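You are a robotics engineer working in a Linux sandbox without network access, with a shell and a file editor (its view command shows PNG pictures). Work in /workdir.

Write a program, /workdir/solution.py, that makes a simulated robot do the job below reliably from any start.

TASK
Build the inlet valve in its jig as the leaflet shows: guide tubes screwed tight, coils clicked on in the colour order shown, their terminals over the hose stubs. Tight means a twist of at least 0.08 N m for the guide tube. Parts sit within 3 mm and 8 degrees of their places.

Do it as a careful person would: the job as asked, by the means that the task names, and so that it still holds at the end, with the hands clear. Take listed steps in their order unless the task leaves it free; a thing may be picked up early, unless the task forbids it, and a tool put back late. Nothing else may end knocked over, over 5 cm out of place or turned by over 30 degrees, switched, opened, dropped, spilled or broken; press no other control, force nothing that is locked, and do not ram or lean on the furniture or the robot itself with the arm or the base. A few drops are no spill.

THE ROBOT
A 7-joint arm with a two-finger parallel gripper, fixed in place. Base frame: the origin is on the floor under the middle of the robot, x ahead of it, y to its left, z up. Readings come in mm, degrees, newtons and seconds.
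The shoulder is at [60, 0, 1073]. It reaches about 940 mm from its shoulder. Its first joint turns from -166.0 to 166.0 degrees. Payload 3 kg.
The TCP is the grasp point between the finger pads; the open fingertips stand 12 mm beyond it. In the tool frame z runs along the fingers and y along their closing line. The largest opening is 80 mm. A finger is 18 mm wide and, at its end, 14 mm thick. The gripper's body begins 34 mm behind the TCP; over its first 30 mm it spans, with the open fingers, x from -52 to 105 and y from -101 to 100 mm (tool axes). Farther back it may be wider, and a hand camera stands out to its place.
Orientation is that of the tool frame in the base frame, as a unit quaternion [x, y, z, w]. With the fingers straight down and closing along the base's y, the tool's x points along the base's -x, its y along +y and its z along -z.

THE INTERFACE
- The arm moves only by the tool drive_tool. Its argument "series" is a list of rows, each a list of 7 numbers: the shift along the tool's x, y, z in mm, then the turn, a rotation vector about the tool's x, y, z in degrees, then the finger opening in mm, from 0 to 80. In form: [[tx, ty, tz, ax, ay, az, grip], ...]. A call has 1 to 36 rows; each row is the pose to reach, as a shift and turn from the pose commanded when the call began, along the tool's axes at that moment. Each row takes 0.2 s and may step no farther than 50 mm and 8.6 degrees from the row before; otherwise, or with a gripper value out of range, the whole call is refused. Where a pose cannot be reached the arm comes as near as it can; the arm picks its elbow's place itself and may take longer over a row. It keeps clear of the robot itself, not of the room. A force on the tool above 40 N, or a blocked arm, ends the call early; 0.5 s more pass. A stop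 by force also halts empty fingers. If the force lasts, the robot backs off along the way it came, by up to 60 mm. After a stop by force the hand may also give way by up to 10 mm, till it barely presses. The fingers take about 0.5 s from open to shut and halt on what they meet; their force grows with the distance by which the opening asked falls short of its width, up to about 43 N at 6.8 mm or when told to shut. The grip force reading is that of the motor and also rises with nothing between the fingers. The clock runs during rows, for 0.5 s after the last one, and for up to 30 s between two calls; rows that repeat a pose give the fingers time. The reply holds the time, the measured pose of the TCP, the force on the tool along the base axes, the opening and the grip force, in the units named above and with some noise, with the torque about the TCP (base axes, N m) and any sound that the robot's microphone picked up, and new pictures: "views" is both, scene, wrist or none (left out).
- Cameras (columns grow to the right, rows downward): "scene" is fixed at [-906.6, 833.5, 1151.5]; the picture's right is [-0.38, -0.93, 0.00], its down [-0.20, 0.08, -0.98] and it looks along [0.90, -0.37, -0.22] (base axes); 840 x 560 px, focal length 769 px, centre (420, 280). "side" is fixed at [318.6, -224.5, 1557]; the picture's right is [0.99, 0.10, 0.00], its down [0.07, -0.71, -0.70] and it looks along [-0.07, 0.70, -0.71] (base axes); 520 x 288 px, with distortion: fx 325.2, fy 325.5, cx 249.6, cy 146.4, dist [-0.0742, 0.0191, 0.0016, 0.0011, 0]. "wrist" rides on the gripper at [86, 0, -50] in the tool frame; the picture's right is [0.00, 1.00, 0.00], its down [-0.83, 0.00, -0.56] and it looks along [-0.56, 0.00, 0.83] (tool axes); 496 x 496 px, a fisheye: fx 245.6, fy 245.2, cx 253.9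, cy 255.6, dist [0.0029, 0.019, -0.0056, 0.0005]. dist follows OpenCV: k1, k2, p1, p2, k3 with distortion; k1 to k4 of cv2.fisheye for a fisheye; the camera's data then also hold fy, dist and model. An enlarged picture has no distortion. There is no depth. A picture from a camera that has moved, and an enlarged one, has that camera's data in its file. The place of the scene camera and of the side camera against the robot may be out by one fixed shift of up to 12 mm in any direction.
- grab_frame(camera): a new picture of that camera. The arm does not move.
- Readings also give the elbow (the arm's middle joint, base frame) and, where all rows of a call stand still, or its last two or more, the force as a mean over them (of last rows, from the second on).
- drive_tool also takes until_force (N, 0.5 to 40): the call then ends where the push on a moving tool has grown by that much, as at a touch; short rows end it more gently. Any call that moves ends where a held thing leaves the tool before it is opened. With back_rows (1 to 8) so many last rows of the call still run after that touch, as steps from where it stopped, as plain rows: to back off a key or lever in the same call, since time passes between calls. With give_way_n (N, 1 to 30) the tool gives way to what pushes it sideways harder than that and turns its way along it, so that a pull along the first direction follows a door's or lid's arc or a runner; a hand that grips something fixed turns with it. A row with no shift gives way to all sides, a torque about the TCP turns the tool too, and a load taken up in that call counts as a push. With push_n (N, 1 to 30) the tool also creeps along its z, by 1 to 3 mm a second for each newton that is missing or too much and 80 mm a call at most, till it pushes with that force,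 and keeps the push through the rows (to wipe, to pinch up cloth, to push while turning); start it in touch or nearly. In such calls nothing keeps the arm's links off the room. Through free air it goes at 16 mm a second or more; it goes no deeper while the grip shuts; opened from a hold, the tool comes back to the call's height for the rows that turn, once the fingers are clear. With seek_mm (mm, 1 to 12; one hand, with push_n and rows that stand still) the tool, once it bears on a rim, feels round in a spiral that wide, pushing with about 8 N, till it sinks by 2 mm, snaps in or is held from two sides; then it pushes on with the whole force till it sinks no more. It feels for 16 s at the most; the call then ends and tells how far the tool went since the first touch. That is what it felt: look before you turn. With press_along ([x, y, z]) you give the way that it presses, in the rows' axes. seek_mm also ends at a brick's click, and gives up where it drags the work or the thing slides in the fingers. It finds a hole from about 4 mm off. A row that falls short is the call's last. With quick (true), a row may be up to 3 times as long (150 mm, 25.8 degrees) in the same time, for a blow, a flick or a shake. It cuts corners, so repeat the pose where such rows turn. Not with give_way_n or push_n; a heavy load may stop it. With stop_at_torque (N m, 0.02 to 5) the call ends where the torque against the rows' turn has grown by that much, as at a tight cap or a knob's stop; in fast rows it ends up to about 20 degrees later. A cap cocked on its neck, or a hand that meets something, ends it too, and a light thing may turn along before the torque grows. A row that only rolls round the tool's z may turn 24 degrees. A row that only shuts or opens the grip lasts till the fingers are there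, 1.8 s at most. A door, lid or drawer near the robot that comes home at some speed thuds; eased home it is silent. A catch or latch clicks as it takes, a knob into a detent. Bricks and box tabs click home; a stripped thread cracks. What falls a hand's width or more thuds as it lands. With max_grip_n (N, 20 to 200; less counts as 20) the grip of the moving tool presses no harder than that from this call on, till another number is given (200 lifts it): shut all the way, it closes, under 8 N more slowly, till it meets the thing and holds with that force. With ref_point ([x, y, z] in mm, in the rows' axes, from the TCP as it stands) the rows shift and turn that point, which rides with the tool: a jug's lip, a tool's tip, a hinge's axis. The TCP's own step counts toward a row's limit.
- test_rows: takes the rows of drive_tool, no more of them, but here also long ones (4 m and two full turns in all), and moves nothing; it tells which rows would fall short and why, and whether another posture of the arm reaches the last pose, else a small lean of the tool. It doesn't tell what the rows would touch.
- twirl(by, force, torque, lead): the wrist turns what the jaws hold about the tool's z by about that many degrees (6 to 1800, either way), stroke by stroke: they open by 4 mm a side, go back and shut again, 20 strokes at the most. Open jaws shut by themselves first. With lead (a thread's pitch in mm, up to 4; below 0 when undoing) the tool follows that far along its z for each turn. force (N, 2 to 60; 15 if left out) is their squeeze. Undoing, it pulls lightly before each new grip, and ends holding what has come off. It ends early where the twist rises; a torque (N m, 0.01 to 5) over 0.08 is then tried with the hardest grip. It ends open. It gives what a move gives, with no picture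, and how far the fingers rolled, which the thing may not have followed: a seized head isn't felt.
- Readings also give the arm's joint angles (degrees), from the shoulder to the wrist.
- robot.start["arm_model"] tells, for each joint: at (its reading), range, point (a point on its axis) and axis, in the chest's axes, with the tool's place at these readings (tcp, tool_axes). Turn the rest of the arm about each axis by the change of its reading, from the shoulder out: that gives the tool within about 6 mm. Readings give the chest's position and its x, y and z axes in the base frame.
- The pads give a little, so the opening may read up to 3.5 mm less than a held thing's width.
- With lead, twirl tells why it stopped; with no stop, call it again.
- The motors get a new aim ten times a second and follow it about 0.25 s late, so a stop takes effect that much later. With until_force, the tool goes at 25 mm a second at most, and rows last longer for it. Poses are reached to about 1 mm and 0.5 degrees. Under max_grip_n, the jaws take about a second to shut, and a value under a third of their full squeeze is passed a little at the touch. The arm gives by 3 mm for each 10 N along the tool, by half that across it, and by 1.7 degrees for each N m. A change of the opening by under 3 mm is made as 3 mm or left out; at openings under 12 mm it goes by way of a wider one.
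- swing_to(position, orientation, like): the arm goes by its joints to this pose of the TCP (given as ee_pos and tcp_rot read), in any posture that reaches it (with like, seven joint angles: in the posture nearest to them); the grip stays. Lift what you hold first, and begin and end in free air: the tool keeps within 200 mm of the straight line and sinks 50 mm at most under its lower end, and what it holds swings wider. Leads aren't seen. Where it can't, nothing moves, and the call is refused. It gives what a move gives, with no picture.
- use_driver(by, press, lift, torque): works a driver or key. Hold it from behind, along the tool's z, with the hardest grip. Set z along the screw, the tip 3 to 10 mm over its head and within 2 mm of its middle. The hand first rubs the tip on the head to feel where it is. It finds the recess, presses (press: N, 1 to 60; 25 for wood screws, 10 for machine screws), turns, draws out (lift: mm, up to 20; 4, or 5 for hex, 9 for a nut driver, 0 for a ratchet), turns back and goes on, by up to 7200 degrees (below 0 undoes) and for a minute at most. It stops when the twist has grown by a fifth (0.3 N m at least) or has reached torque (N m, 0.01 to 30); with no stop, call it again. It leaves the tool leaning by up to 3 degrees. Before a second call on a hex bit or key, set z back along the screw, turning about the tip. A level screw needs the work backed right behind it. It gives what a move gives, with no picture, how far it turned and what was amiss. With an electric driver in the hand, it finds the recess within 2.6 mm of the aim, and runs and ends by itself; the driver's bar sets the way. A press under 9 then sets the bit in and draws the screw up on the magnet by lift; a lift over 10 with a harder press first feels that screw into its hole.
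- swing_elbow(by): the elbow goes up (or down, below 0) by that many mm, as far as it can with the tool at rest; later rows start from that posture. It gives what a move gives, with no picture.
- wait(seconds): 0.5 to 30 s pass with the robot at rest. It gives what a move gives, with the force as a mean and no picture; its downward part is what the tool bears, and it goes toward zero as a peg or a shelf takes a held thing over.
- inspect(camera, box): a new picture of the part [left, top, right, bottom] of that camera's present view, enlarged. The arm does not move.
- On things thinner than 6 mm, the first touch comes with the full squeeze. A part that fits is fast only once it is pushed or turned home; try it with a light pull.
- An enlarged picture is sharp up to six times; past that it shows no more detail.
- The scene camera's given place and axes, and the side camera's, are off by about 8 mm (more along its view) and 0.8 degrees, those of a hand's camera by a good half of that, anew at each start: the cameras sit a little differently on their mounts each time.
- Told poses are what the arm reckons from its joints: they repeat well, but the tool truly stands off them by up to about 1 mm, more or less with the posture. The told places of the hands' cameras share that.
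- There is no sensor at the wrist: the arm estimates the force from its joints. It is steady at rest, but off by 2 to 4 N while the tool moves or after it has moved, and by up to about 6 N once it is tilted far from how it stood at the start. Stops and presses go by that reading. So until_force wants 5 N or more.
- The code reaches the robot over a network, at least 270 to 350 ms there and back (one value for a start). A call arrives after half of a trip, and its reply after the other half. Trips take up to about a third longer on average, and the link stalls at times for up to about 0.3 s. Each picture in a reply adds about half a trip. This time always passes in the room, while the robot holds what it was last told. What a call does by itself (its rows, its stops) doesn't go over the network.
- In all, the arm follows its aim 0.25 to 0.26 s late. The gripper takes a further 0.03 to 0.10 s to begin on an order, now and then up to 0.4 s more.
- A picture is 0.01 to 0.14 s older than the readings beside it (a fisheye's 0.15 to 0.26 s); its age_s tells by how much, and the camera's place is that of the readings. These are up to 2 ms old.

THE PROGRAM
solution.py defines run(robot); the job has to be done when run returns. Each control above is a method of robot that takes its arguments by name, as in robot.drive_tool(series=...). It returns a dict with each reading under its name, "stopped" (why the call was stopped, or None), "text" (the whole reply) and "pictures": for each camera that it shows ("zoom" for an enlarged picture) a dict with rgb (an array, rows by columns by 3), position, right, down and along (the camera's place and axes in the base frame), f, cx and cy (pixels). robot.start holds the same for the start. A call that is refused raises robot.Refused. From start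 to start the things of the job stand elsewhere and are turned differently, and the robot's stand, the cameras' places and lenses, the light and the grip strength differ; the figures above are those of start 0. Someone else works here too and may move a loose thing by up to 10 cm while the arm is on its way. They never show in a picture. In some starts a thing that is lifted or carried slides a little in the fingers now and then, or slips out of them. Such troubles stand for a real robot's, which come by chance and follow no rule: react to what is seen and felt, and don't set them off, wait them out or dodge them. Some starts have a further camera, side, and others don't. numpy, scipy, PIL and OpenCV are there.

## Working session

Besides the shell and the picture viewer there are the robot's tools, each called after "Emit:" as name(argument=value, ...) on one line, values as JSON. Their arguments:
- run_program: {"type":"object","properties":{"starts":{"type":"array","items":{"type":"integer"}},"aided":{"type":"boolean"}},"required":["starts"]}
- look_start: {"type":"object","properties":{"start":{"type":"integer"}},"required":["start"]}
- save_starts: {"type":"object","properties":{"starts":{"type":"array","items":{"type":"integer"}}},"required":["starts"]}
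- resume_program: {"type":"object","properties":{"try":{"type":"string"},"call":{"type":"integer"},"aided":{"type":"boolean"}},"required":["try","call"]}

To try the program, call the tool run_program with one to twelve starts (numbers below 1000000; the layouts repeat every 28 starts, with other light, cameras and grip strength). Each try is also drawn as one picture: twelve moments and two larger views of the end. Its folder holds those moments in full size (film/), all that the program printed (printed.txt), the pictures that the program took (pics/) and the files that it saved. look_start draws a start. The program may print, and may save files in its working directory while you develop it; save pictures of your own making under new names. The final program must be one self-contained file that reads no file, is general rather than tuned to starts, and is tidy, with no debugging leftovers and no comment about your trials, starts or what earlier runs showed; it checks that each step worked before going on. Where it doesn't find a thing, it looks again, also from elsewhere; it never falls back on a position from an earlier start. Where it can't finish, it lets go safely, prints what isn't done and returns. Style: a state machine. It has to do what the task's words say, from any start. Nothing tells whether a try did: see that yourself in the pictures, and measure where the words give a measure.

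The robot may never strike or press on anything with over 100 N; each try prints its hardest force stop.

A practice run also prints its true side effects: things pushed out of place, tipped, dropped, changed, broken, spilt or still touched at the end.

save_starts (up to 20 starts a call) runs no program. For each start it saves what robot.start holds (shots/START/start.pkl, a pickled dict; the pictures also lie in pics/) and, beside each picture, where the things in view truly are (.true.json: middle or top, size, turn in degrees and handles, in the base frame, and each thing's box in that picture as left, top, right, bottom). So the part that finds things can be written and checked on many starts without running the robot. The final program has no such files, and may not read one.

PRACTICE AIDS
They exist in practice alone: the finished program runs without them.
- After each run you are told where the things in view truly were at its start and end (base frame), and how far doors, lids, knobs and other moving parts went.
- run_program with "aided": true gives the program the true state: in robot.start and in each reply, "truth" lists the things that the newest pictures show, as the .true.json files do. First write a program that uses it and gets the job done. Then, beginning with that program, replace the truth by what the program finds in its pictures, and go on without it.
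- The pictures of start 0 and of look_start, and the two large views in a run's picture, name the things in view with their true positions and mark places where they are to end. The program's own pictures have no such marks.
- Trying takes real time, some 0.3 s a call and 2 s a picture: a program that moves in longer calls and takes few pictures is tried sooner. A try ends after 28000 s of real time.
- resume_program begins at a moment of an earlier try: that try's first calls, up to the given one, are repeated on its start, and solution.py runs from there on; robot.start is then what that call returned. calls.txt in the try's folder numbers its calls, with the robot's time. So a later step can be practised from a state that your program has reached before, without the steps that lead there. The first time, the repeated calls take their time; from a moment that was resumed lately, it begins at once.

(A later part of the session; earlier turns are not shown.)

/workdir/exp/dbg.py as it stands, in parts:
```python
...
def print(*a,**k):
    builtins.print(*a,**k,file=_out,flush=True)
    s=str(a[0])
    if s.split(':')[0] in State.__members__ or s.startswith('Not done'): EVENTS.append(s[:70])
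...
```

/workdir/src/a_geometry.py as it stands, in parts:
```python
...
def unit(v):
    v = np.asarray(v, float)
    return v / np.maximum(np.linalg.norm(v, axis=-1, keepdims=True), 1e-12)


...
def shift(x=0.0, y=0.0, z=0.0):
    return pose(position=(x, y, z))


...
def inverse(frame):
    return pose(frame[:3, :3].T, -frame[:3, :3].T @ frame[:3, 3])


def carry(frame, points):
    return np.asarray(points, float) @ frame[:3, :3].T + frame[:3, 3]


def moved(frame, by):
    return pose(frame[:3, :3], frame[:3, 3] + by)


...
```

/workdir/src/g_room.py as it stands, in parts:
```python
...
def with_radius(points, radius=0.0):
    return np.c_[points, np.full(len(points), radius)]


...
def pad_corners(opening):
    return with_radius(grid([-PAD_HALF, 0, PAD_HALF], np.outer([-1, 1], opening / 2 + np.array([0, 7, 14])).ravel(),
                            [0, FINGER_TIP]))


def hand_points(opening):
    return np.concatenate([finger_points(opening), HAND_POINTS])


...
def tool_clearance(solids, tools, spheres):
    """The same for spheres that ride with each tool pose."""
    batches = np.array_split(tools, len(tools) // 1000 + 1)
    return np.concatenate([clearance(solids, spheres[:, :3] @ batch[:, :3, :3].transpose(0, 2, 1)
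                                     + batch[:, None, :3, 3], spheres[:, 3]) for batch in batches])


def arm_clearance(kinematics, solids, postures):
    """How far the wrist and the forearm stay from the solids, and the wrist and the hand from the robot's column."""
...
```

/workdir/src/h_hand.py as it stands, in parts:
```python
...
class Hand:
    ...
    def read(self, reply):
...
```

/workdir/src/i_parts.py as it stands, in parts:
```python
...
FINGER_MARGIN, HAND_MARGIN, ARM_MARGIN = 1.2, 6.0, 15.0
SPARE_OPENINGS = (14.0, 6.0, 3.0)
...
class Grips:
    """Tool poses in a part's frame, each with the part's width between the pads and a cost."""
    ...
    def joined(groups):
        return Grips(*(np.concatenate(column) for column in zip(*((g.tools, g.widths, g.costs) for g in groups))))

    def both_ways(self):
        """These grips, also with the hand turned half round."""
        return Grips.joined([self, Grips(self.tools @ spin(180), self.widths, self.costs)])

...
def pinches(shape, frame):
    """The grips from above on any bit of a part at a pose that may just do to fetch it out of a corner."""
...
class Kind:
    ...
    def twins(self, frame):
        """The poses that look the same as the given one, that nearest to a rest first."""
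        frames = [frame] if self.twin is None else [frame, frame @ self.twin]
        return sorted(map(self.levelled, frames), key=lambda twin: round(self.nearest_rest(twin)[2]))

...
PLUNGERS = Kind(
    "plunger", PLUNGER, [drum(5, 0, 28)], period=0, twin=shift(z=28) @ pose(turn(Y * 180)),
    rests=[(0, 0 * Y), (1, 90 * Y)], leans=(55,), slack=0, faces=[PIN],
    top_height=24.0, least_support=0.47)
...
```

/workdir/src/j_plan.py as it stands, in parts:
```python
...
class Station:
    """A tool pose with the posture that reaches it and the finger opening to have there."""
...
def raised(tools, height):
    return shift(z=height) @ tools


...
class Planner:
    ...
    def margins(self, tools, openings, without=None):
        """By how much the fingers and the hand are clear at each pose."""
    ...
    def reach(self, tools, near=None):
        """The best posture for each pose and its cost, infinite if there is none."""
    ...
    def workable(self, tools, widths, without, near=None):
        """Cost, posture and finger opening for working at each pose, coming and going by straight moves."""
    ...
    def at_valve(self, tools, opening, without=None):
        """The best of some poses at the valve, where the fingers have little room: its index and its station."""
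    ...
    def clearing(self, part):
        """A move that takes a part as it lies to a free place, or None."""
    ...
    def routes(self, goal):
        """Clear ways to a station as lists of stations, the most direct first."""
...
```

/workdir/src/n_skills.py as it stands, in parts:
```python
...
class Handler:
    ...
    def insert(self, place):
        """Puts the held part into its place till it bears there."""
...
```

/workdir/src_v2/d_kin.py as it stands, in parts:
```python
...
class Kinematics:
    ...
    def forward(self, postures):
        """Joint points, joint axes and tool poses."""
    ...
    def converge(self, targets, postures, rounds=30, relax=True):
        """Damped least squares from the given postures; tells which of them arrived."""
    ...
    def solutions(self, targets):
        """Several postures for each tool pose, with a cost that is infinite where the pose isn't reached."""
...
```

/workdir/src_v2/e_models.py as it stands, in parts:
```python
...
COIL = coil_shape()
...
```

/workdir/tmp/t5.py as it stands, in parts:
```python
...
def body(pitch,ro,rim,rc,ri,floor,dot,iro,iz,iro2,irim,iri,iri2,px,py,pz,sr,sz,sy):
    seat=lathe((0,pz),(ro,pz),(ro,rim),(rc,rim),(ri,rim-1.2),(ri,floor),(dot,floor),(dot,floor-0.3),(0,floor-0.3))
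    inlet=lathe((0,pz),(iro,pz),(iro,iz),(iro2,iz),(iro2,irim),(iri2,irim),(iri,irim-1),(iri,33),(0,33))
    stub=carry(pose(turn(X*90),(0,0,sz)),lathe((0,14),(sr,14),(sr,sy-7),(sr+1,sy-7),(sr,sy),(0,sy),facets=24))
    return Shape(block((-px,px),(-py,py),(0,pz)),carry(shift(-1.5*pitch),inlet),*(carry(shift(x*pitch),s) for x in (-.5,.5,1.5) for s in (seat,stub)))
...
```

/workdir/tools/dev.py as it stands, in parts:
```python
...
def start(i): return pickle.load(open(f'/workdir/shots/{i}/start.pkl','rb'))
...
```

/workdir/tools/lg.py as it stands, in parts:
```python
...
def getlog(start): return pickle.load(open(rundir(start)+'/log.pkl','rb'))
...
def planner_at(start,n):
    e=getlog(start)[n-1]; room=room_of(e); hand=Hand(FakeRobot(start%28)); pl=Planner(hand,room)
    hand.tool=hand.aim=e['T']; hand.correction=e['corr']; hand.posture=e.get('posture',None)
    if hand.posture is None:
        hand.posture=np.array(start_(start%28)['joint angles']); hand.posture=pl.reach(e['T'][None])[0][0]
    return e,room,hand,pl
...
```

```bash
cd /workdir && cat tools/pl.sh && cat tools/lg.py && W=170 tools/pl.sh 83 | tail -120 | head -90
```

```text
#!/bin/bash
f=$(ls -d /workdir/runs/*_start$1 | tail -1)/log.txt
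sed 's/stopped in row [0-9]*: the force on the tool changed by as much as was asked; the commanded pose now lies on the row.s line, as far along as the tool got/TOUCH/; s/chest position.*stopped/stopped/; s/; the commanded pose is now the measured one//' $f | cut -c1-${W:-200}
import sys,glob,pickle
sys.path.insert(0,'/workdir/tools')
from dev import *
g=load(); globals().update(g)
KN={k.name:k for k in (STRAINERS,DIAPHRAGMS,PLUNGERS,TUBES,COILS)}
def rundir(start): return sorted(glob.glob(f'/workdir/runs/*_start{start}'))[-1]
def getlog(start): return pickle.load(open(rundir(start)+'/log.pkl','rb'))
def room_of(e):
    room=Room(e['board']); room.body=e['body']; room.leaflet=e['leaflet']
    room.parts=[Part(KN[n],F,None,fitted) for n,F,fitted,cur in e['parts']]; room.current=next((p for p,q in zip(room.parts,e['parts']) if q[3]),None); return room
def view_of(e,without_current=True):
    v=mkview(e,e['corr']); room=room_of(e)
    v.blockers+=[(p.kind.shape,p.frame) for p in room.parts if not (without_current and p is room.current) and v.inside(v.project(p.middle),-150)]+[(BODY,e['body']),(SLAB,e['board'])]
    return v
def show(start,ns,cols=5,size=380,body=False,plain=False):
    L=getlog(start); ims=[]; lab=[]
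    for n in ns:
        e=L[n-1]; v=view_of(e); room=room_of(e); items=[]
        if e['held']: items.append((KN[e['held'][0]].shape,e['T']@e['held'][1]))
        elif room.current: items.append((room.current.kind.shape,room.current.frame))
        if body: items.append((BODY,e['body']))
        ims.append(overlay(v,[] if plain else items,up=1,gam=0.6)); lab.append(f"{n} {e['tag'][:40]}")
    montage(ims,cols,size,labels=lab)
if __name__=='__main__':
    a=sys.argv[1:]; fl={k:True for k in ('body','plain') if k in a}; a=[x for x in a if x not in fl]
    show(int(a[0]),[int(x) for x in a[1:]],**fl)
def planner_at(start,n):
    e=getlog(start)[n-1]; room=room_of(e); hand=Hand(FakeRobot(start%28)); pl=Planner(hand,room)
    hand.tool=hand.aim=e['T']; hand.correction=e['corr']; hand.posture=e.get('posture',None)
    if hand.posture is None:
        hand.posture=np.array(start_(start%28)['joint angles']); hand.posture=pl.reach(e['T'][None])[0][0]
    return e,room,hand,pl
from dev import start as start_
[1686] RECOVER  (real 1046)
[1695] FIND_BOARD  (real 1048)
[1704] SURVEY  (real 1052)
   locate  plunger [-40.4 -26.9   7.8] -> True [-40.3 -27.2   8.1] tilt 97 sup [0.8, 0.75] #206
[1719] DRAG plunger [-40.3 -27.2   8.1] tilt 97 lean 20 w 0 open 0 stroke [  0.01 -35.     0.  ] (real 1066)
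      [1733] stop: TOUCH | heard None F [-0.5 -0.5  0.5] at [-34.1 -28.9  29.5] open 0.0 {}
   locate  plunger [-40.8 -48.5   8.1] -> False  tilt 97 sup [0.33, 0.22] #209
[1758] SURVEY  (real 1085)
  sweep 1 [-40.85 -48.49   0.  ] () [('plunger', None, 1)]
   locate  plunger [-40.9 -26.6   6.4] -> True [-40.2 -27.1   8. ] tilt 97 sup [0.76, 0.78] #215
[1803] DRAG plunger [-40.2 -27.1   8. ] tilt 97 lean 20 w 0 open 0 stroke [-17.5  -30.31   0.  ] (real 1132)
      [1817] stop: TOUCH | heard None F [-1.6  0.2  1. ] at [-44.8 -23.   33.5] open 0.0 {}
   locate  plunger [-40.5 -29.    8. ] -> True [-40.2 -27.4   8. ] tilt 83 sup [0.66, 0.72] #218
[1836] DRAG plunger [-40.2 -27.4   8. ] tilt 83 lean 20 w 0 open 0 stroke [-17.5  -30.31   0.  ] (real 1154)
      [1849] stop: TOUCH | heard None F [-0.9 -0.4  0.5] at [-44.8 -22.9  33.3] open 0.0 {}
   locate  plunger [-51.2 -47.1   8. ] -> False  tilt 83 sup [0.34, 0.29] #221
[1872] SURVEY  (real 1174)
  sweep 1 [-51.18 -47.14   0.  ] () [('plunger', None, 1)]
   locate  plunger [-40.8 -27.4   7.4] -> True [-40.3 -27.2   7.7] tilt 97 sup [0.48, 0.75] #227
[1920] DRAG plunger [-40.3 -27.2   7.7] tilt 97 lean 20 w 0 open 0 stroke [-17.5  -30.31   0.  ] (real 1227)
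      [1935] stop: TOUCH | heard None F [-1.5 -0.4  1.3] at [-44.7 -23.   33.5] open 0.0 {}
   locate  plunger [-51.4 -47.    7.7] -> False  tilt 97 sup [0.34, 0.33] #230
[1958] SURVEY  (real 1246)
  sweep 1 [-51.35 -46.96   0.  ] () [('plunger', None, 1)]
   locate  plunger [-40.  -27.7   6.8] -> True [-40.2 -27.1   7.7] tilt 83 sup [0.78, 0.77] #236
[2003] DRAG plunger [-40.2 -27.1   7.7] tilt 83 lean 20 w 0 open 0 stroke [-30.31 -17.5    0.  ] (real 1291)
      [2017] stop: TOUCH | heard None F [-1.8 -0.8  0.6] at [-34.4 -24.   45.4] open 0.0 {}
   locate  plunger [-41.  -30.8   7.7] -> True [-40.3 -27.2   8. ] tilt 83 sup [0.77, 0.75] #239
[2038] DRAG plunger [-40.3 -27.2   8. ] tilt 83 lean 20 w 0 open 0 stroke [-17.5  -30.31   0.  ] (real 1313)
      [2053] stop: TOUCH | heard None F [-1.1  0.7  1.6] at [-45.3 -22.9  33.5] open 0.0 {}
   locate  plunger [-51.3 -46.9   8. ] -> False  tilt 83 sup [0.38, 0.27] #242
[2079] SURVEY  (real 1337)
  sweep 1 [-51.3  -46.86   0.  ] () [('plunger', None, 1)]
   locate  plunger [-39.9 -27.8   5.3] -> True [-40.2 -27.    7.5] tilt 99 sup [0.73, 0.71] #248
[2132] DRAG plunger [-40.2 -27.    7.5] tilt 99 lean 20 w 0 open 0 stroke [-17.5  -30.31   0.  ] (real 1390)
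      [2147] stop: TOUCH | heard None F [-3.3  2.   0.4] at [-45.1 -22.9  33.4] open 0.0 {}
   locate  plunger [-41.1 -29.2   7.5] -> True [-40.3 -27.1   8.3] tilt 97 sup [0.69, 0.73] #251
[2165] DRAG plunger [-40.3 -27.1   8.3] tilt 97 lean 20 w 0 open 0 stroke [-17.5  -30.31   0.  ] (real 1414)
      [2179] stop: TOUCH | heard None F [-2.3 -0.4  0.1] at [-45.9 -22.9  30.8] open 0.0 {}
   locate  plunger [-51.1 -46.4   8.3] -> False  tilt 97 sup [0.39, 0.27] #254
[2205] SURVEY  (real 1436)
  sweep 1 [-51.08 -46.41   0.  ] () [('plunger', None, 1)]
   locate  plunger [-41.4 -26.4   4.4] -> True [-40.2 -27.2   7.8] tilt 97 sup [0.79, 0.74] #260
[2258] DRAG plunger [-40.2 -27.2   7.8] tilt 97 lean 20 w 0 open 0 stroke [-30.31 -17.5    0.  ] (real 1481)
      [2272] stop: TOUCH | heard None F [-1.1 -1.1  1.7] at [-34.9 -24.2  45.1] open 0.0 {}
   locate  plunger [-41.2 -30.9   7.8] -> True [-40.  -27.4   8.2] tilt 97 sup [0.76, 0.77] #263
[2291] DRAG plunger [-40.  -27.4   8.2] tilt 97 lean 20 w 0 open 0 stroke [-17.5  -30.31   0.  ] (real 1507)
      [2306] stop: TOUCH | heard None F [-1.3 -0.3  0.4] at [-45.4 -22.9  33.6] open 0.0 {}
   locate  plunger [-51.1 -47.    8.2] -> False  tilt 97 sup [0.35, 0.3] #266
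[2329] SURVEY  (real 1528)
  sweep 1 [-51.13 -47.04   0.  ] () [('plunger', None, 1)]
   locate  plunger [-40.8 -27.6   7.3] -> True [-40.1 -27.1   7.1] tilt 97 sup [0.76, 0.73] #272
[2380] DRAG plunger [-40.1 -27.1   7.1] tilt 97 lean 20 w 0 open 0 stroke [-17.5  -30.31   0.  ] (real 1585)
      [2396] stop: TOUCH | heard None F [-1.8 -1.3  1.3] at [-45.6 -22.8  30.7] open 0.0 {}
   locate  plunger [-51.2 -46.5   7.1] -> True [-40.2 -27.1   8.1] tilt 97 sup [0.85, 0.83] #275
[2419] DRAG plunger [-40.2 -27.1   8.1] tilt 97 lean 20 w 0 open 0 stroke [-17.5  -30.31   0.  ] (real 1613)
      [2435] stop: TOUCH | heard None F [-1.5 -1.6  1.4] at [-45.1 -22.7  33.5] open 0.0 {}
   locate  plunger [-51.3 -46.7   8.1] -> False  tilt 97 sup [0.4, 0.29] #278
[2460] SURVEY  (real 1638)
  sweep 1 [-51.26 -46.72   0.  ] () [('plunger', None, 1)]
   locate  plunger [-39.8 -27.7   5.1] -> True [-40.1 -27.1   7.8] tilt 83 sup [0.75, 0.78] #284
[2514] DRAG plunger [-40.1 -27.1   7.8] tilt 83 lean 20 w 0 open 0 stroke [-17.5  -30.31   0.  ] (real 1696)
DRAG: no plunger gets to stand
[2514] RECOVER  (real 1696)
[2524] FIND_BOARD  (real 1698)
[2533] SURVEY  (real 1704)
   locate  plunger [-40.2 -27.5   7.5] -> True [-40.2 -27.5   7.6] tilt 83 sup [0.77, 0.75] #290
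[2549] DRAG plunger [-40.2 -27.5   7.6] tilt 83 lean 20 w 0 open 0 stroke [-30.31 -17.5    0.  ] (real 1724)
      [2564] stop: TOUCH | heard None F [-2.  -0.2  1.5] at [-44.8 -23.4  33.1] open 0.0 {}
   locate  plunger [-58.9 -39.8   7.6] -> True [-40.3 -27.5   7.3] tilt 82 sup [0.37, 0.77] #293
[2588] DRAG plunger [-40.3 -27.5   7.3] tilt 82 lean 20 w 0 open 0 stroke [-30.31 -17.5    0.  ] (real 1747)
      [2602] stop: TOUCH | heard None F [-3.  -0.8  1.1] at [-45.  -23.2  30.9] open 0.0 {}
   locate  plunger [-58.8 -39.5   7.3] -> True [-40.2 -27.4   7.8] tilt 83 sup [0.81, 0.74] #296
[2623] DRAG plunger [-40.2 -27.4   7.8] tilt 83 lean 20 w 0 open 0 stroke [  0. -35.   0.] (real 1772)
      [2639] stop: TOUCH | heard None F [-1.5 -0.1  1.2] at [-33.6 -29.5  29.1] open 0.0 {}
   locate  plunger [-40.4 -48.3   7.8] -> True [-40.2 -28.1   7.4] tilt 83 sup [0.36, 0.76] #299
[2662] DRAG plunger [-40.2 -28.1   7.4] tilt 83 lean 20 w 0 open 0 stroke [  0. -35.   0.] (real 1791)
      [2677] stop: TOUCH | heard None F [-1.2  0.4  0.1] at [-33.5 -30.   30.2] open 0.0 {}
   locate  plunger [-41.1 -49.1   7.4] -> False  tilt 83 sup [0.38, 0.3] #302
[2700] SURVEY  (real 1807)
  sweep 1 [-41.08 -49.09   0.  ] () [('plunger', None, 1)]
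   locate  plunger [-41.  -28.1   6.8] -> True [-40.2 -28.3   7.8] tilt 83 sup [0.78, 0.75] #308
[2744] DRAG plunger [-40.2 -28.3   7.8] tilt 83 lean 20 w 0 open 0 stroke [-30.31 -17.5    0.  ] (real 1841)
      [2757] stop: TOUCH | heard None F [-1.8  0.   0.3] at [-44.2 -24.1  33.2] open 0.0 {}
   locate  plunger [-58.7 -40.3   7.8] -> True [-40.3 -28.2   7.8] tilt 95 sup [0.82, 0.68] #311
[2780] DRAG plunger [-40.3 -28.2   7.8] tilt 95 lean 20 w 0 open 0 stroke [-17.5  -30.31   0.  ] (real 1858)
      [2794] stop: TOUCH | heard None F [-1.  -0.8  0.3] at [-45.8 -23.8  30.4] open 0.0 {}
   locate  plunger [-50.9 -47.6   7.8] -> True [-40.3 -28.4   8. ] tilt 97 sup [0.8, 0.77] #314
[2815] DRAG plunger [-40.3 -28.4   8. ] tilt 97 lean 20 w 0 open 0 stroke [-30.31 -17.5    0.  ] (real 1876)
      [2831] stop: TOUCH | heard None F [-1.6 -0.8 -0.3] at [-45.4 -23.6  30.7] open 0.0 {}
```

```bash
cd /workdir && export OMP_NUM_THREADS=1 OPENBLAS_NUM_THREADS=1 && python3 tools/lg.py 83 205 206 210 214 215 216 plain; W=170 tools/pl.sh 83 | grep -n -B32 -m1 'DRAG plunger' | head -60
```

```text
103-[884] GRASP plunger [ 117.2 -127.4   14. ] tilt 0 lean 0 w 10 open 24 (real 539)
104-   refit 2 [0.26 0.42 0.01] 0.0 [0.92 0.94] #126
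105-   body [-0.15  0.21  0.02] 0.05 0.69 2 #128
106-   in hand -0.2 0.1 sup 0.94 open 9.0 #129
107-   inserted [-0.26  0.17 -0.46] F [0.4, 0.8, 2.9]
108-[926] PRESS  (real 559)
109-      [929] stop: TOUCH | heard None F [-0.2 -0.7  3.2] at [-25.    0.   58.2] open 9.0 {}
110-   pressed 12 [-25.54   0.44  33.54] []
111-   body [0.22 0.09 0.14] -0.05 0.65 2 #131
112-   misfit [0.4 0.3] [-0.36  0.16 -0.17] [-0.2 -0.3  1.1] 2 sup 0.77 credit 0.77
113-Done: plunger on seat 1
114-[943] CLEAR  (real 594)
115-[943] RESTAGE plunger [-231.2  149.5   -9. ] tilt 90 lean 20 w 29 to tilt 90 PINCH open 43 (real 594)
116-   refit 2 [-0.15  0.04  0.48] 0.0 [0.84 0.9 ] #133
117-      [991] stop: TOUCH | heard None F [0.  0.4 1.5] at [-118.4  106.    17.3] open 27.0 {}
118-   locate  plunger [-119.8  104.1    5. ] -> True [-120.2  104.     5. ] tilt 90 sup [0.64] #135
119-[1002] RESTAGE plunger [-120.2  104.     5. ] tilt 90 lean 24 w 10 to tilt 0 open 24 (real 621)
120-   refit 2 [0.17 0.23 0.2 ] 0.1 [0.89 0.79] #137
121-   in hand -0.2 0.7 sup 0.92 open 8.7 #138
122-      [1042] stop: TOUCH | heard None F [-0.7 -0.3 -0.1] at [ -87.3 -116.9   22.8] open 8.7 {}
123-   locate  plunger [ -80.1 -108.3   14. ] -> True [ -80.6 -108.9   14. ] tilt 0 sup [0.72] #140
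124-[1055] GRASP plunger [ -80.6 -108.9   14. ] tilt 0 lean 0 w 10 open 24 (real 644)
125-   refit 2 [ 0.4  -0.03  0.52] 0.0 [0.94 0.55] #142
126-   body [-0.25 -0.22 -0.3 ] -0.0 0.51 2 #144
127-   in hand -0.0 -0.6 sup 0.85 open 9.0 #145
128-   inserted [-0.53  0.35 -0.13] F [-1.0, -1.4, 4.4]
129-[1097] PRESS  (real 662)
130-      [1100] stop: TOUCH | heard None F [-1.5  0.   3.1] at [24.3  0.5 58.6] open 9.0 {}
131-   pressed 12 [24.45  1.05 34.07] []
132-   body [ 0.01  0.16 -0.25] -0.03 0.61 2 #147
133-   misfit [0.8 0.3] [-0.59  0.4   0.29] [-0.3  0.1  2.1] 2 sup 0.76 credit 0.76
134-Done: plunger on seat 2
135:[1113] DRAG plunger [-45.3 -18.5  15.4] tilt 36 lean 0 w 0 open 0 stroke [-17.54 -30.29   0.  ] (real 680)
```

View /workdir/tmp/a.png

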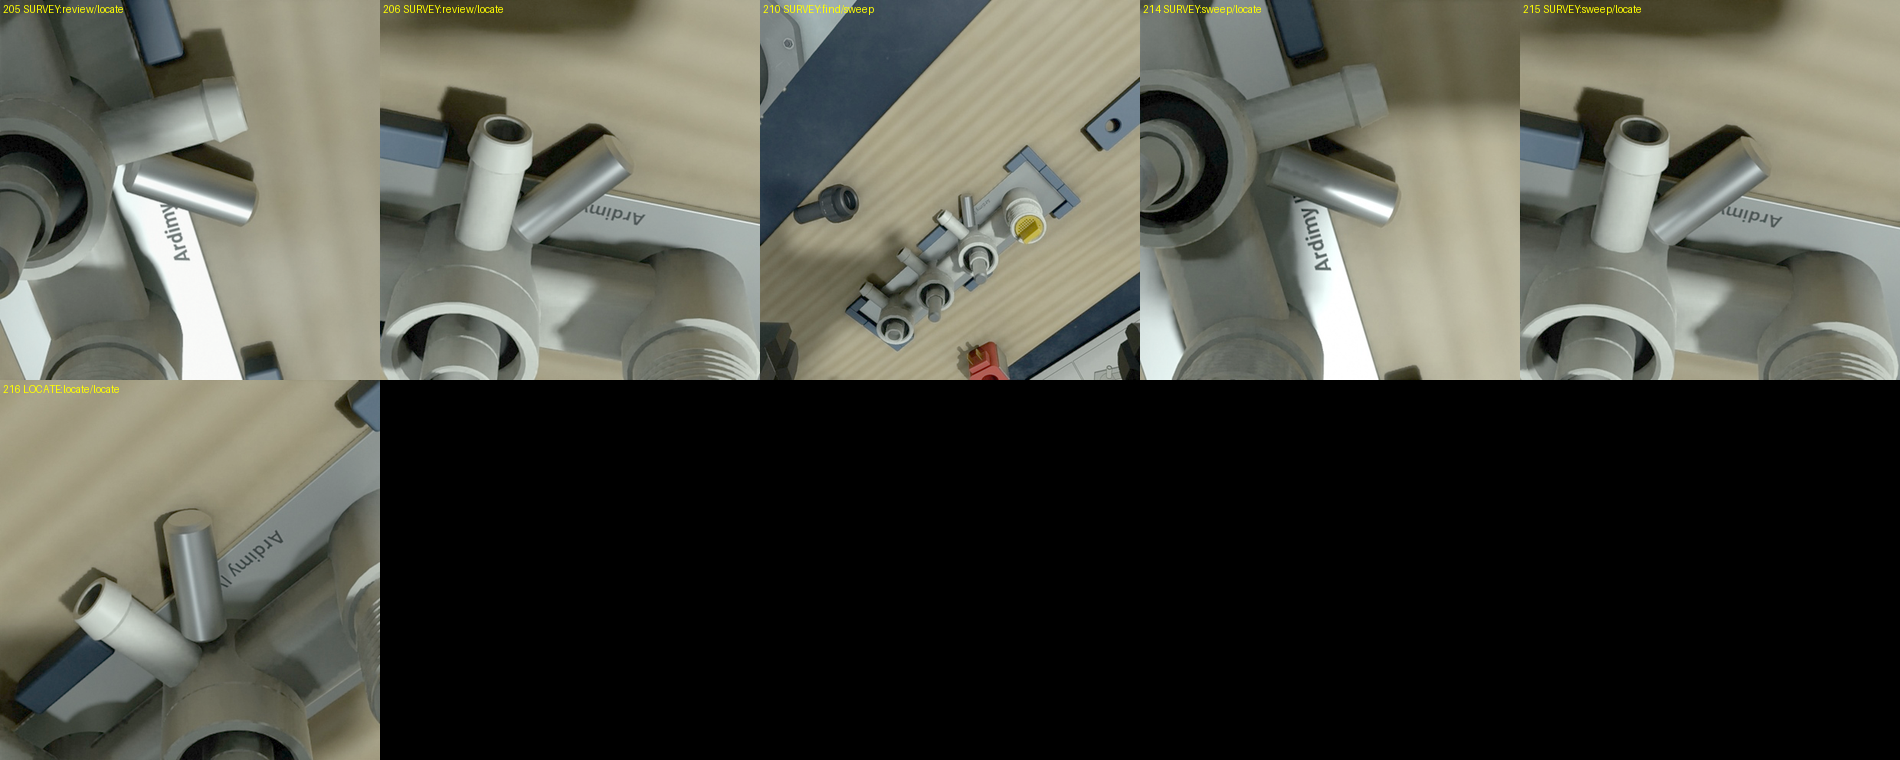

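```bash
cd /workdir && export OMP_NUM_THREADS=1 OPENBLAS_NUM_THREADS=1 && cat tools/dev.py | head -40; cat > tmp/p3.py <<'E'
import sys,time
sys.path.insert(0,'/workdir/tools')
from lg import *
e,room,hand,pl=planner_at(83,206)
part=room.current; kind=part.kind
print(kind.name,carry(inverse(room.board),part.middle), room.board[:3,:3].T@part.frame[:3,2])
frame=kind.twins(part.frame)[0]
grips,solids=pinches(kind.shape,frame),room.solids(part)
print(len(grips),np.unique(grips.widths,return_counts=True))
grips = Grips.joined([grips[:0]] + [
            same[tool_clearance(solids, frame @ same.tools, pad_corners(width + SPARE_OPENINGS[-1])) > FINGER_MARGIN]
            for width in np.unique(grips.widths) for same in [grips[grips.widths == width]]])
print(len(grips),np.unique(grips.widths,return_counts=True))
grips=grips.both_ways()
T=frame@grips.tools
m=pl.margins(T,grips.widths+3,part); print((m>0).sum(), np.sort(m)[-5:])
c,_,_=pl.workable(T[m>0],grips.widths[m>0],part) if (m>0).any() else (np.array([]),0,0); print(np.isfinite(c).sum())
t=time.time(); print(pl.clearing(part),time.time()-t)
G=kind.grips; T=frame@G.tools; m=pl.margins(T,G.widths+3,part); print('firm',(m>0).sum(), np.sort(m)[-5:])
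E
python3 tmp/p3.py
```

```text
import sys,glob,pickle,json,time
def load(upto='z'):
    g={'__name__':'sol'}
    import types; m=types.ModuleType('sol'); sys.modules['sol']=m; g=m.__dict__
    for f in sorted(glob.glob('/workdir/src/*.py')):
        if f.split('/')[-1][0]<=upto: exec(compile(open(f).read(),f,'exec'),g)
    return {k:v for k,v in g.items() if not k.startswith('__')}
import numpy as np
np.set_printoptions(precision=2,suppress=True,linewidth=170)
def truth(i):
    th={}
    for f in glob.glob(f'/workdir/shots/{i%28}/pics/*.true.json'):
        for t in json.load(open(f))['things']: th[(t['name'],tuple(t['centre']))]=t
    return list(th.values())
def start(i): return pickle.load(open(f'/workdir/shots/{i}/start.pkl','rb'))
def montage(ims,cols,size,out='/workdir/tmp/a.png',labels=None):
    from PIL import Image, ImageDraw
    h=int(size*max(im.shape[0]/im.shape[1] for im in ims))
    rows=(len(ims)+cols-1)//cols; M=Image.new('RGB',(cols*size,rows*h))
    for j,a in enumerate(ims):
        im=Image.fromarray(a); s=size/im.size[0]; im=im.resize((size,int(im.size[1]*s)),Image.LANCZOS)
        if labels: ImageDraw.Draw(im).text((3,3),str(labels[j]),fill='yellow')
        M.paste(im,((j%cols)*size,(j//cols)*h))
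    M.save(out)
def overlay(view,items,up=2,gam=0.7):
    import cv2; g=sys.modules['sol']
    im=cv2.resize((255*(view.rgb/255.)**gam).astype(np.uint8),None,fx=up,fy=up,interpolation=cv2.INTER_CUBIC)
    for k,(shape,frame) in enumerate(items):
        p,t,w=g.visible_edges(shape,frame,view)
        for u in view.project(g.carry(frame,p)): cv2.circle(im,tuple(int(v) for v in np.round((u*up-0.5)*16)),int(16*min(1.5,max(1,up*.7))),[(255,0,255),(0,255,255),(255,255,0)][k%3],-1,cv2.LINE_AA,4)
    return im
def mkview(e,corr):
    import cv2; g=sys.modules['sol']
    v=g.View(dict(rgb=cv2.imdecode(e['rgb'],1),right=e['told'][:3,0],down=e['told'][:3,1],along=e['told'][:3,2],position=e['told'][:3,3],f=e['f'],cx=e['c'][0],cy=e['c'][1]),corr)
    v.blockers=[(g.finger_blockers(e['opening']),e['T'])]; return v
class FakeRobot:
    class Refused(Exception): pass
    def __init__(s,i): s.start=start(i)
def true_board(i):
    g=sys.modules['sol']; th=truth(i)Traceback (most recent call last):
  File "/workdir/tmp/p3.py", line 5, in <module>
    part=room.current; kind=part.kind
                            ^^^^^^^^^
AttributeError: 'NoneType' object has no attribute 'kind'
```

```bash
cd /workdir && export OMP_NUM_THREADS=1 OPENBLAS_NUM_THREADS=1 && sed -i 's/planner_at(83,206)/planner_at(83,216)/; s/^part=room.current;/part=room.current; part.frame=[F for n,F,f,c in getlog(83)[218]["parts"] if c][0] if False else part.frame;/' tmp/p3.py && python3 - <<'E'
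import re
s=open('/workdir/tmp/p3.py').read()
s=s.replace("e,room,hand,pl=planner_at(83,216)","e,room,hand,pl=planner_at(83,205)")
s=re.sub(r"part=room.current;.*kind=part.kind","part=[p for p in room.parts if p.kind is PLUNGERS and not p.fitted][0]; kind=part.kind",s)
open('/workdir/tmp/p3.py','w').write(s)
E
python3 tmp/p3.py
```

```text
plunger [-40.44 -26.94   7.75] [-0.6  -0.79 -0.12]
19254 (array([ 9., 10., 11., 12., 13., 14., 15., 16., 17., 18., 19., 20., 21., 22., 23., 24., 25., 26., 27., 28., 29.]), array([   8, 2366, 3160, 1758, 1119,  897,  656,  547,  319,  313,  173,  164,  105,   38,  130,  185,  354,  439,  744, 1634, 4145]))
28 (array([10., 11., 12., 13., 14.]), array([10,  6,  8,  3,  1]))
0 [-1.82 -1.54 -1.54 -0.18 -0.18]
0
None 2.2575161457061768
firm 0 [-0.02 -0.02 -0.01 -0.01 -0.  ]
```

```bash
cd /workdir && W=170 tools/pl.sh 76 | grep -B7 -A7 -E "no place to set|isn't where it was" | head -90
```

```text
   locate  diaphragm [-25.7  56.5  10.2] -> True [-29.9  56.6   9.5] tilt 0 sup [0.56] #55
   locate  diaphragm [-328.1  -11.7    9.8] -> True [-329.8  -14.5    9.5] tilt 0 sup [0.43, 0.5] #58
   locate  plunger [-227.5  122.5   14. ] -> True [-227.3  120.6   14. ] tilt 0 sup [0.62] #60
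   locate  plunger [-22.6 126.4  14.4] -> True [-23.3 126.2  14. ] tilt 0 sup [0.61] #62
   locate  plunger [   7.1 -141.9   -8.4] -> True [   7.3 -143.7  -11.6] tilt 90 sup [0.66] #64
[364] GRASP strainer [-191.    63.5   13.2] tilt 0 lean 0 w 4 open 18 (real 253)
   refit 2 [ 4.46 -5.8  -1.69] 14.2 [0.04 0.05] #66
GRASP: the strainer isn't where it was
[380] RECOVER  (real 258)
   locate yellow strainer [-191.    63.5   13.2] -> False  tilt 0 sup [0.05] #68
[390] SURVEY  (real 264)
   locate  plunger [-227.3  120.6   14. ] -> True [-228.6  121.    14. ] tilt 0 sup [0.69] #70
  sweep 1 [-190.98   63.49    0.  ] () [('strainer', 'yellow', 1)]
   locate yellow strainer [-99.3  96.8  14.9] -> True [-100.2   98.3   13.2] tilt 0 sup [0.65] #75
[424] GRASP strainer [-100.2   98.3   13.2] tilt 0 lean 0 w 4 open 18 (real 276)
--
     truth [('plunger', [-26.0, -0.0, 47.0]), ('plunger', [-3.0, 40.0, 8.0])]
   locate  plunger [24.9  0.1 47.4] -> False  tilt 0 sup [0.12] #170
[1304] SURVEY  (real 742)
  sweep 1 [24.86  0.11  0.  ] () [('plunger', None, 1)]
   locate  plunger [-2.9 44.2  4.7] -> True [-2.5 41.5  8.6] tilt 69 sup [0.74, 0.6] #176
[1349] RESTAGE plunger [-2.5 41.5  8.6] tilt 69 lean 14 w 10 to tilt 0 open 24 (real 792)
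   refit 2 [0.37 0.03 0.32] 0.4 [0.85 0.8 ] #178
RESTAGE: there is no place to set the plunger down
[1378] RECOVER  (real 807)
Setting down: there is no place to set the plunger down
   in hand -1.7 -3.5 sup 0.65 open 8.5 #179
   SLID
      [1398] stop: TOUCH | heard None F [-0.5  0.8  2.8] at [ -76.1 -114.7   22.2] open 8.5 {}
   locate  plunger [ -78.6 -109.2    5. ] -> True [ -76.3 -108.9    5. ] tilt 90 sup [0.36, 0.55] #182
[1416] RESTAGE plunger [ -76.3 -108.9    5. ] tilt 90 lean 24 w 10 to tilt 0 open 24 (real 831)
   refit 2 [-0.36  0.55 -0.37] 0.3 [0.91 0.81] #184
   in hand -0.2 0.5 sup 0.74 open 8.5 #185
--
      [1871] stop: TOUCH | heard None F [-0.1 -0.1  3.1] at [74.3  1.2 57.1] open 9.0 {}
   pressed 12 [74.8   0.46 33.65] []
   body [0.38 0.27 0.06] -0.06 0.64 2 #235
   misfit [0.5 0.6] [-0.37  0.28  0.01] [ 0.1 -0.6  3.9] 2 sup 0.81 credit 0.81
Done: plunger on seat 3
[1885] RESTAGE guide tube [  96.4 -109.9   12.6] tilt 102 lean 24 w 15 to tilt 0 open 29 (real 1078)
   refit 2 [-6.56 -5.81 -0.12] 0.3 [0.18 0.18] #237
RESTAGE: the guide tube isn't where it was
[1907] RECOVER  (real 1086)
   locate  guide tube [  96.4 -109.9   12.6] -> True [ 102.  -119.8   12.6] tilt 102 sup [0.57] #239
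[1918] RESTAGE guide tube [ 150.  -157.    -1.4] tilt 102 lean 34 w 15 to tilt 0 open 21 (real 1094)
   refit 2 [-0.67 -0.11 -0.3 ] 0.2 [0.48 0.62] #241
   swing refused
   swing refused
   swing refused
--
     truth [('red coil', [-25.0, -9.0, 61.0]), ('blue coil', [53.0, 44.0, 21.0])]
   locate blue coil [25.3 -7.6 62. ] -> False  tilt 0 sup [0.0] #399
[3627] SURVEY  (real 2206)
  sweep 1 [25.32 -7.62  0.  ] () [('coil', 'blue', 1)]
   locate blue coil [55.6 45.6 21.9] -> True [53.9 45.  22.4] tilt 90 sup [0.55] #404
[3658] RESTAGE coil [53.9 45.  22.4] tilt 90 lean 6 w 33 to tilt 15 open 47 (real 2222)
   refit 1 [-0.85 -0.67  0.  ] 0.6 [0.57] #405
RESTAGE: there is no place to set the coil down
[3681] RECOVER  (real 2235)
   in hand -0.0 0.5 sup 0.44 open 31.5 #406
      [3701] stop: TOUCH | heard None F [1.3 1.  1.1] at [119.9 102.7  31.8] open 31.5 {}
   locate blue coil [119.7 104.4  22.4] -> True [120.1 105.7  22.4] tilt 90 sup [0.46, 0.42] #409
[3721] RESTAGE coil [120.1 105.7  22.4] tilt 90 lean 24 w 33 to tilt 0 open 47 (real 2259)
   refit 1 [-0.98  0.08  0.  ] 0.3 [0.6] #410
   in hand -0.2 1.5 sup 0.62 open 32.0 #411
```

```bash
cd /workdir && W=170 tools/pl.sh 78 | grep -B9 -A14 -E "can't get at" | head -40; echo ======; W=170 tools/pl.sh 80 | grep -B9 -A9 -E "isn't where it was" | head -40
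```

```text
   DROP blue coil on seat 2 at [  1.2   9.1 140.1]
INSERT: the part slipped out of the fingers
[3099] RECOVER  (real 1926)
   locate blue coil [25.6 -7.7 62.4] -> False  tilt 0 sup [0.0] #352
[3109] SURVEY  (real 1936)
  sweep 1 [25.58 -7.71  0.  ] () [('coil', 'blue', 1)]
   locate blue coil [101.9  49.9  14.9] -> True [101.9  50.5  15.5] tilt 0 sup [0.57, 0.58] #358
[3146] GRASP coil [101.9  50.5  15.5] tilt 0 lean 0 w 33 open 47 (real 1955)
   refit 2 [-0.04  0.4  -0.85] 0.2 [0.67 0.61] #360
INSERT: the hand can't get at the valve
[3173] RECOVER  (real 1965)
   in hand 1.9 -1.9 sup 0.63 open 31.9 #361
   SLID
      [3186] stop: TOUCH | heard None F [ 0.9 -0.8  0.9] at [167.1 103.9  31.4] open 31.9 {}
[3190] FIND_BOARD  (real 1973)
[3201] SURVEY  (real 1977)
   locate blue coil [158.3 104.8  14.8] -> True [159.7 105.   15.5] tilt 0 sup [0.54] #366
[3212] GRASP coil [159.7 105.   15.5] tilt 0 lean 0 w 33 open 47 (real 1983)
   refit 2 [-0.01 -0.31 -1.09] 1.1 [0.68 0.66] #368
   body [-0.74  0.44 -0.64] -0.09 0.54 2 #370
   in hand -0.1 0.2 sup 0.58 open 32.1 #371
   inserted [-0.61  0.26  1.27] F [1.8, -1.4, 3.6]
[3259] CLICK  (real 2005)
      [3263] stop: TOUCH | heard snap F [ 1.4 -1.3  0.8] at [23.9  0.1 74.7] open 32.1 {}
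======
[3899] GRASP coil [-79.9 103.7  15.5] tilt 0 lean 0 w 33 open 47 (real 2367)
   refit 2 [-0.15 -0.02 -0.59] 0.4 [0.73 0.62] #451
   body [-0.85  0.16  0.1 ] 0.12 0.65 2 #453
   in hand 0.0 -1.4 sup 0.51 open 32.2 #454
      [3950] stop: TOUCH | heard None F [ 0.1 -0.6  3.7] at [75.2  0.2 76.6] open 32.2 {}
   inserted [ 0.28 -0.11  0.95] F [0.1, -0.6, 3.7]
[3950] CLICK  (real 2386)
      [3954] stop: TOUCH | heard snap F [-0.4 -1.8  4.2] at [75.7 -0.2 75.1] open 32.3 {}
   pressed 26 [75.78 -0.45 45.45] ['snap']
VERIFY: the valve body isn't where it was
[3968] RECOVER  (real 2395)
[3972] RECHECK  (real 2396)
   body [-0.32  0.03 -0.68] -0.07 0.57 2 #458
   misfit [0.6 0.4] [ 0.21 -0.15  0.53] [ 0.2 -0.   0.3] 2 sup 0.67 credit 0.67
Done: green coil on seat 3
[3981] INSPECT  (real 2403)
[3981] RECHECK  (real 2403)
   body [ 0.26  0.78 -0.65] 0.33 0.43 2 #460
   misfit [1.1 2.4] [-0.41 -0.02  0.97] [1.6 1.7 0.1] 2 sup 0.68 credit 0.67
```

```bash
cd /workdir && export OMP_NUM_THREADS=1 OPENBLAS_NUM_THREADS=1 && cat > tmp/p4.py <<'E'
import sys,time
sys.path.insert(0,'/workdir/tools')
from lg import *
for n in (361,371):
    e,room,hand,pl=planner_at(78,n)
    held=e['held'][1]
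    T=(room.body@shift(25,0,46)@inverse(held))[None]
    print(held.round(2), pl.reach(T), pl.margins(T,35.5), [(p.kind.name,p.fitted,carry(inverse(room.board),p.middle).round()) for p in room.parts if not p.fitted])
    ps,cs=hand.kinematics.solutions(T); print(cs, arm_clearance(hand.kinematics,room.solids(),ps.reshape(-1,7)))
E
python3 tmp/p4.py; cat src/d_kin.py
```

```text
[[-0.    1.   -0.   -0.25]
 [ 1.    0.   -0.    0.  ]
 [ 0.    0.   -1.   29.6 ]
 [ 0.    0.    0.    1.  ]] (array([[  26.96,   16.72,    0.  ,  138.69,   -0.  ,   24.58, -152.87]]), array([0.41])) [0.91] [('coil', False, array([ 268., -111.,   16.]))]
[[0.   0.07 0.07]] [60. 60. 60.]
[[ 0.  -1.  -0.  -0.8]
 [-1.  -0.   0.  -0. ]
 [ 0.  -0.  -1.  29.4]
 [ 0.   0.   0.   1. ]] (array([[ 27.01,  16.65,   0.  , 138.83,  -0.  ,  24.52,  27.08]]), array([0.16])) [0.96] [('coil', False, array([ 267., -110.,   15.]))]
[[0.   0.07 0.07]] [60. 60. 60.]
# ---------------------------------------------------------------------------------------------------------------------
# The arm's kinematics
# ---------------------------------------------------------------------------------------------------------------------


class Kinematics:
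    """Forward and inverse kinematics for batches of postures, from the model that the robot tells."""

    def __init__(self, start):
        model = start["arm_model"]
        chest = pose(np.array(start["chest axes"], float).T, start["chest position"])
        self.zero = np.array(model["at"], float)
        self.low, self.high = np.array(model["range"], float).T
        self.points = carry(chest, model["point"])
        self.axes = unit(np.array(model["axis"], float) @ chest[:3, :3].T)
        self.tool = chest @ pose(Rotation.from_matrix(np.array(model["tool_axes"], float).T).as_matrix(), model["tcp"])
        self.shoulder = self.points[0]
        self.crosses = np.cross(np.eye(3)[None], self.axes[:, None])

    def forward(self, postures):
        """Joint points, joint axes and tool poses."""
        turns = np.radians(np.atleast_2d(postures) - self.zero)
        count = len(turns)
        rotation, offset = np.tile(np.eye(3), (count, 1, 1)), np.zeros((count, 3))
        points, axes = np.empty((count, 7, 3)), np.empty((count, 7, 3))
        for j, cross in enumerate(self.crosses):
            points[:, j], axes[:, j] = rotation @ self.points[j] + offset, rotation @ self.axes[j]
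            sine, cosine = np.sin(turns[:, j, None, None]), np.cos(turns[:, j, None, None])
            rotation = rotation @ (np.eye(3) + sine * cross + (1 - cosine) * (cross @ cross))
            offset = points[:, j] - rotation @ self.points[j]
        tools = np.tile(np.eye(4), (count, 1, 1))
        tools[:, :3, :3], tools[:, :3, 3] = rotation @ self.tool[:3, :3], rotation @ self.tool[:3, 3] + offset
        return points, axes, tools

    def strain(self, postures):
        """A cost that prefers an upright elbow and joints far from their ends, and its gradient."""
        ease = np.array([0, 0, 1 / 50, 0, 1 / 110, 0, 0])
        below, above = (np.maximum(25 - room, 0) / 12 for room in (postures - self.low, self.high - postures))
        cost = ((ease * postures) ** 2 + below ** 2 + above ** 2).sum(-1)
        return cost, 2 * (ease ** 2 * postures + (above - below) / 12)

    def converge(self, targets, postures, rounds=30, relax=True):
        """Damped least squares from the given postures; tells which of them arrived."""
        postures = np.array(postures, float)
        for k in range(rounds + 1):
            points, axes, tools = self.forward(postures)
            twist = Rotation.from_matrix(targets[:, :3, :3] @ tools[:, :3, :3].transpose(0, 2, 1)).as_rotvec()
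            error = np.c_[(targets[:, :3, 3] - tools[:, :3, 3]) / 300, twist]
            size = np.linalg.norm(error, axis=1)
            if k == rounds:
                return postures, size < 0.002
            jacobian = np.concatenate([np.cross(axes, tools[:, None, :3, 3] - points) / 300, axes], 2)
            damping = (1e-4 + 0.05 * size)[:, None, None] * np.eye(6)
            pseudo = jacobian @ np.linalg.inv(jacobian.transpose(0, 2, 1) @ jacobian + damping)
            drift = np.clip(-0.6 * np.degrees(self.strain(postures)[1]) * 5, -6, 6) * (relax and k < rounds - 7)
            error -= (np.radians(drift)[:, None] @ jacobian)[:, 0]
            step = np.degrees(pseudo @ error[..., None])[..., 0] + drift
            step /= np.maximum(np.abs(step).max(1, keepdims=True) / 25, 1)
            postures = np.clip(postures + step, self.low + 3, self.high - 3)

    def solutions(self, targets):
        """Several postures for each tool pose, with a cost that is infinite where the pose isn't reached."""
        targets = np.asarray(targets)
        out = targets[:, :3, 3] - 200 * targets[:, :3, 2] - self.shoulder
        seeds = []
        for swivel, wrist in ((0, 0), (-25, 75), (25, -75)):
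            seed = np.tile([0.0, 20, swivel, 115, wrist, 60, 0], (len(targets), 1))
            seed[:, 0] = np.degrees(np.arctan2(out[:, 1], out[:, 0])) - swivel
            tools = self.forward(seed)[2]
            relative = tools[:, :3, :3].transpose(0, 2, 1) @ targets[:, :3, :3]
            roll = np.degrees(np.arctan2(relative[:, 1, 0] - relative[:, 0, 1], relative[:, 0, 0] + relative[:, 1, 1]))
            middle = (self.low[6] + self.high[6]) / 2
            seed[:, 6] = np.clip(middle + wrap(roll - middle), self.low[6] + 5, self.high[6] - 5)
            seeds.append(seed)
        postures, arrived = self.converge(np.tile(targets, (len(seeds), 1, 1)), np.concatenate(seeds))
        cost = np.where(arrived, self.strain(postures)[0], np.inf)
        return postures.reshape(len(seeds), -1, 7).transpose(1, 0, 2), cost.reshape(len(seeds), -1).T
```

```bash
cd /workdir && export OMP_NUM_THREADS=1 OPENBLAS_NUM_THREADS=1 && grep -n -A14 "3146" runs/027_start78/log.txt | cut -c1-150 | head -5; python3 - <<'E'
import re
L=open('/workdir/runs/027_start78/calls.txt').read().split('\n')
for l in L:
    m=re.search(r'31[5-7]\d\.\d',l[:40])
    if m: print(l[:220])
E
cat > tmp/p4.py <<'E'
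import sys,time
sys.path.insert(0,'/workdir/tools')
from lg import *
e,room,hand,pl=planner_at(78,360)
part=room.current; held=getlog(78)[360]['held'][1]
room.parts.remove(part)
T=raised(part.frame@inverse(held),50)
hand.tool=hand.aim=T; hand.posture=hand.kinematics.converge(T[None],hand.posture[None])[0][0]; hand.opening=32
pl.load=with_radius(carry(held,COIL.hull[::2]))
print(hand.posture)
G=raised((room.body@shift(25,0,46)@inverse(held)),54)
k,st=pl.at_valve((room.body@shift(25,0,46)@inverse(held))[None],35.5); print(st.posture)
goal=Station(G,hand.kinematics.converge(G[None],st.posture[None],12,relax=False)[0][0])
t=time.time()
for r in pl.routes(goal): print(len(r),time.time()-t); break
E
python3 tmp/p4.py
```

```text
331:[3146] GRASP coil [101.9  50.5  15.5] tilt 0 lean 0 w 33 open 47 (real 1955)
332-   refit 2 [-0.04  0.4  -0.85] 0.2 [0.67 0.61] #360
333-INSERT: the hand can't get at the valve
334-[3173] RECOVER  (real 1965)
335-   in hand 1.9 -1.9 sup 0.63 open 31.9 #361
1580 3150.8 s drive_tool
1581 3154.3 s swing_to
1582 3157.6 s drive_tool
1583 3158.9 s wait
1584 3159.2 s inspect
1585 3162.7 s drive_tool
1586 3164.0 s wait
1587 3164.3 s inspect
1588 3165.7 s drive_tool
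1589 3167.8 s drive_tool
1590 3169.4 s drive_tool
1591 3171.1 s drive_tool
1592 3173.0 s drive_tool
1593 3176.4 s drive_tool
1594 3178.9 s swing_to
[ 20.97  18.15  -4.69 135.35   3.26  26.59 -78.87]
[  26.96   16.72    0.    138.69   -0.     24.58 -152.87]
```

```bash
cd /workdir && export OMP_NUM_THREADS=1 OPENBLAS_NUM_THREADS=1 && cat >> tmp/p4.py <<'E'
print(hand.kinematics.low,hand.kinematics.high)
here=Station(hand.tool,hand.posture)
def near(station, tool):
    postures, arrived = hand.kinematics.converge(tool[None], station.posture[None])
    return Station(tool, postures[0]) if arrived[0] else None
def over(station, height):
    inward = unit((hand.kinematics.shoulder - station.tool[:3, 3]) * [1, 1, 0])
    return near(station, moved(station.tool, (Z + 0.3 * inward) * height))
def dbg(start,end):
    self=pl
    postures = np.linspace(start.posture, end.posture, int(np.abs(end.posture - start.posture).max() / 2.5) + 3)
    tools = self.kinematics.forward(postures)[2]
    solids, spheres = self.room.solids(), np.concatenate([hand_points(self.hand.opening), self.load])
    print(tool_clearance(solids, tools, spheres).round(), arm_clearance(self.kinematics, solids, postures).round(), carry(inverse(room.board),tools[:,:3,3]).round().tolist())
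for h in (60,130):
    u,d=over(here,h),over(goal,h); print(h,u and u.posture,d and d.posture)
    if u: dbg(here,u)
    if d: dbg(d,goal)
E
python3 tmp/p4.py
```

```text
[ 20.97  18.15  -4.69 135.35   3.26  26.59 -78.87]
[  26.96   16.72    0.    138.69   -0.     24.58 -152.87]
[-164.  -99. -164.    6. -164.  -33. -209.] [164.  99. 164. 174. 164. 179. 119.]
60 [ 17.18   7.48  -1.25 138.97   0.29  33.55 -76.76] [  26.96   -1.25    0.    140.98   -0.     40.27 -152.87]
[25. 25. 25. 29. 29. 33. 38.] [60. 60. 60. 60. 60. 60. 60.] [[109.0, 51.0, 80.0], [110.0, 48.0, 90.0], [110.0, 46.0, 100.0], [111.0, 43.0, 110.0], [112.0, 40.0, 120.0], [113.0, 37.0, 130.0], [114.0, 33.0, 140.0]]
[60. 60. 59. 49. 39. 29. 19.] [60. 60. 60. 60. 60. 60. 60.] [[34.0, -16.0, 189.0], [32.0, -13.0, 180.0], [31.0, -10.0, 170.0], [29.0, -7.0, 160.0], [28.0, -5.0, 150.0], [27.0, -2.0, 140.0], [26.0, -0.0, 129.0]]
130 [ 17.26  -4.12  -1.35 140.83  -0.14  43.29 -76.44] [  26.96  -11.88    0.    140.98   -0.     50.9  -152.87]
[25. 25. 27. 31. 36. 44. 55. 60. 60. 60. 60.] [60. 60. 60. 60. 60. 60. 60. 60. 60. 60. 60.] [[109.0, 51.0, 80.0], [109.0, 49.0, 93.0], [109.0, 46.0, 107.0], [110.0, 43.0, 121.0], [110.0, 40.0, 134.0], [111.0, 37.0, 147.0], [113.0, 33.0, 160.0], [114.0, 28.0, 173.0], [116.0, 24.0, 185.0], [118.0, 19.0, 198.0], [120.0, 13.0, 210.0]]
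[60. 60. 60. 60. 60. 60. 60. 59. 46. 32. 19.] [60. 60. 60. 60. 60. 60. 60. 60. 60. 60. 60.] [[43.0, -35.0, 259.0], [41.0, -30.0, 247.0], [38.0, -25.0, 235.0], [36.0, -21.0, 222.0], [34.0, -16.0, 210.0], [32.0, -13.0, 197.0], [30.0, -9.0, 183.0], [29.0, -7.0, 170.0], [28.0, -4.0, 157.0], [26.0, -2.0, 143.0], [26.0, -0.0, 129.0]]
```

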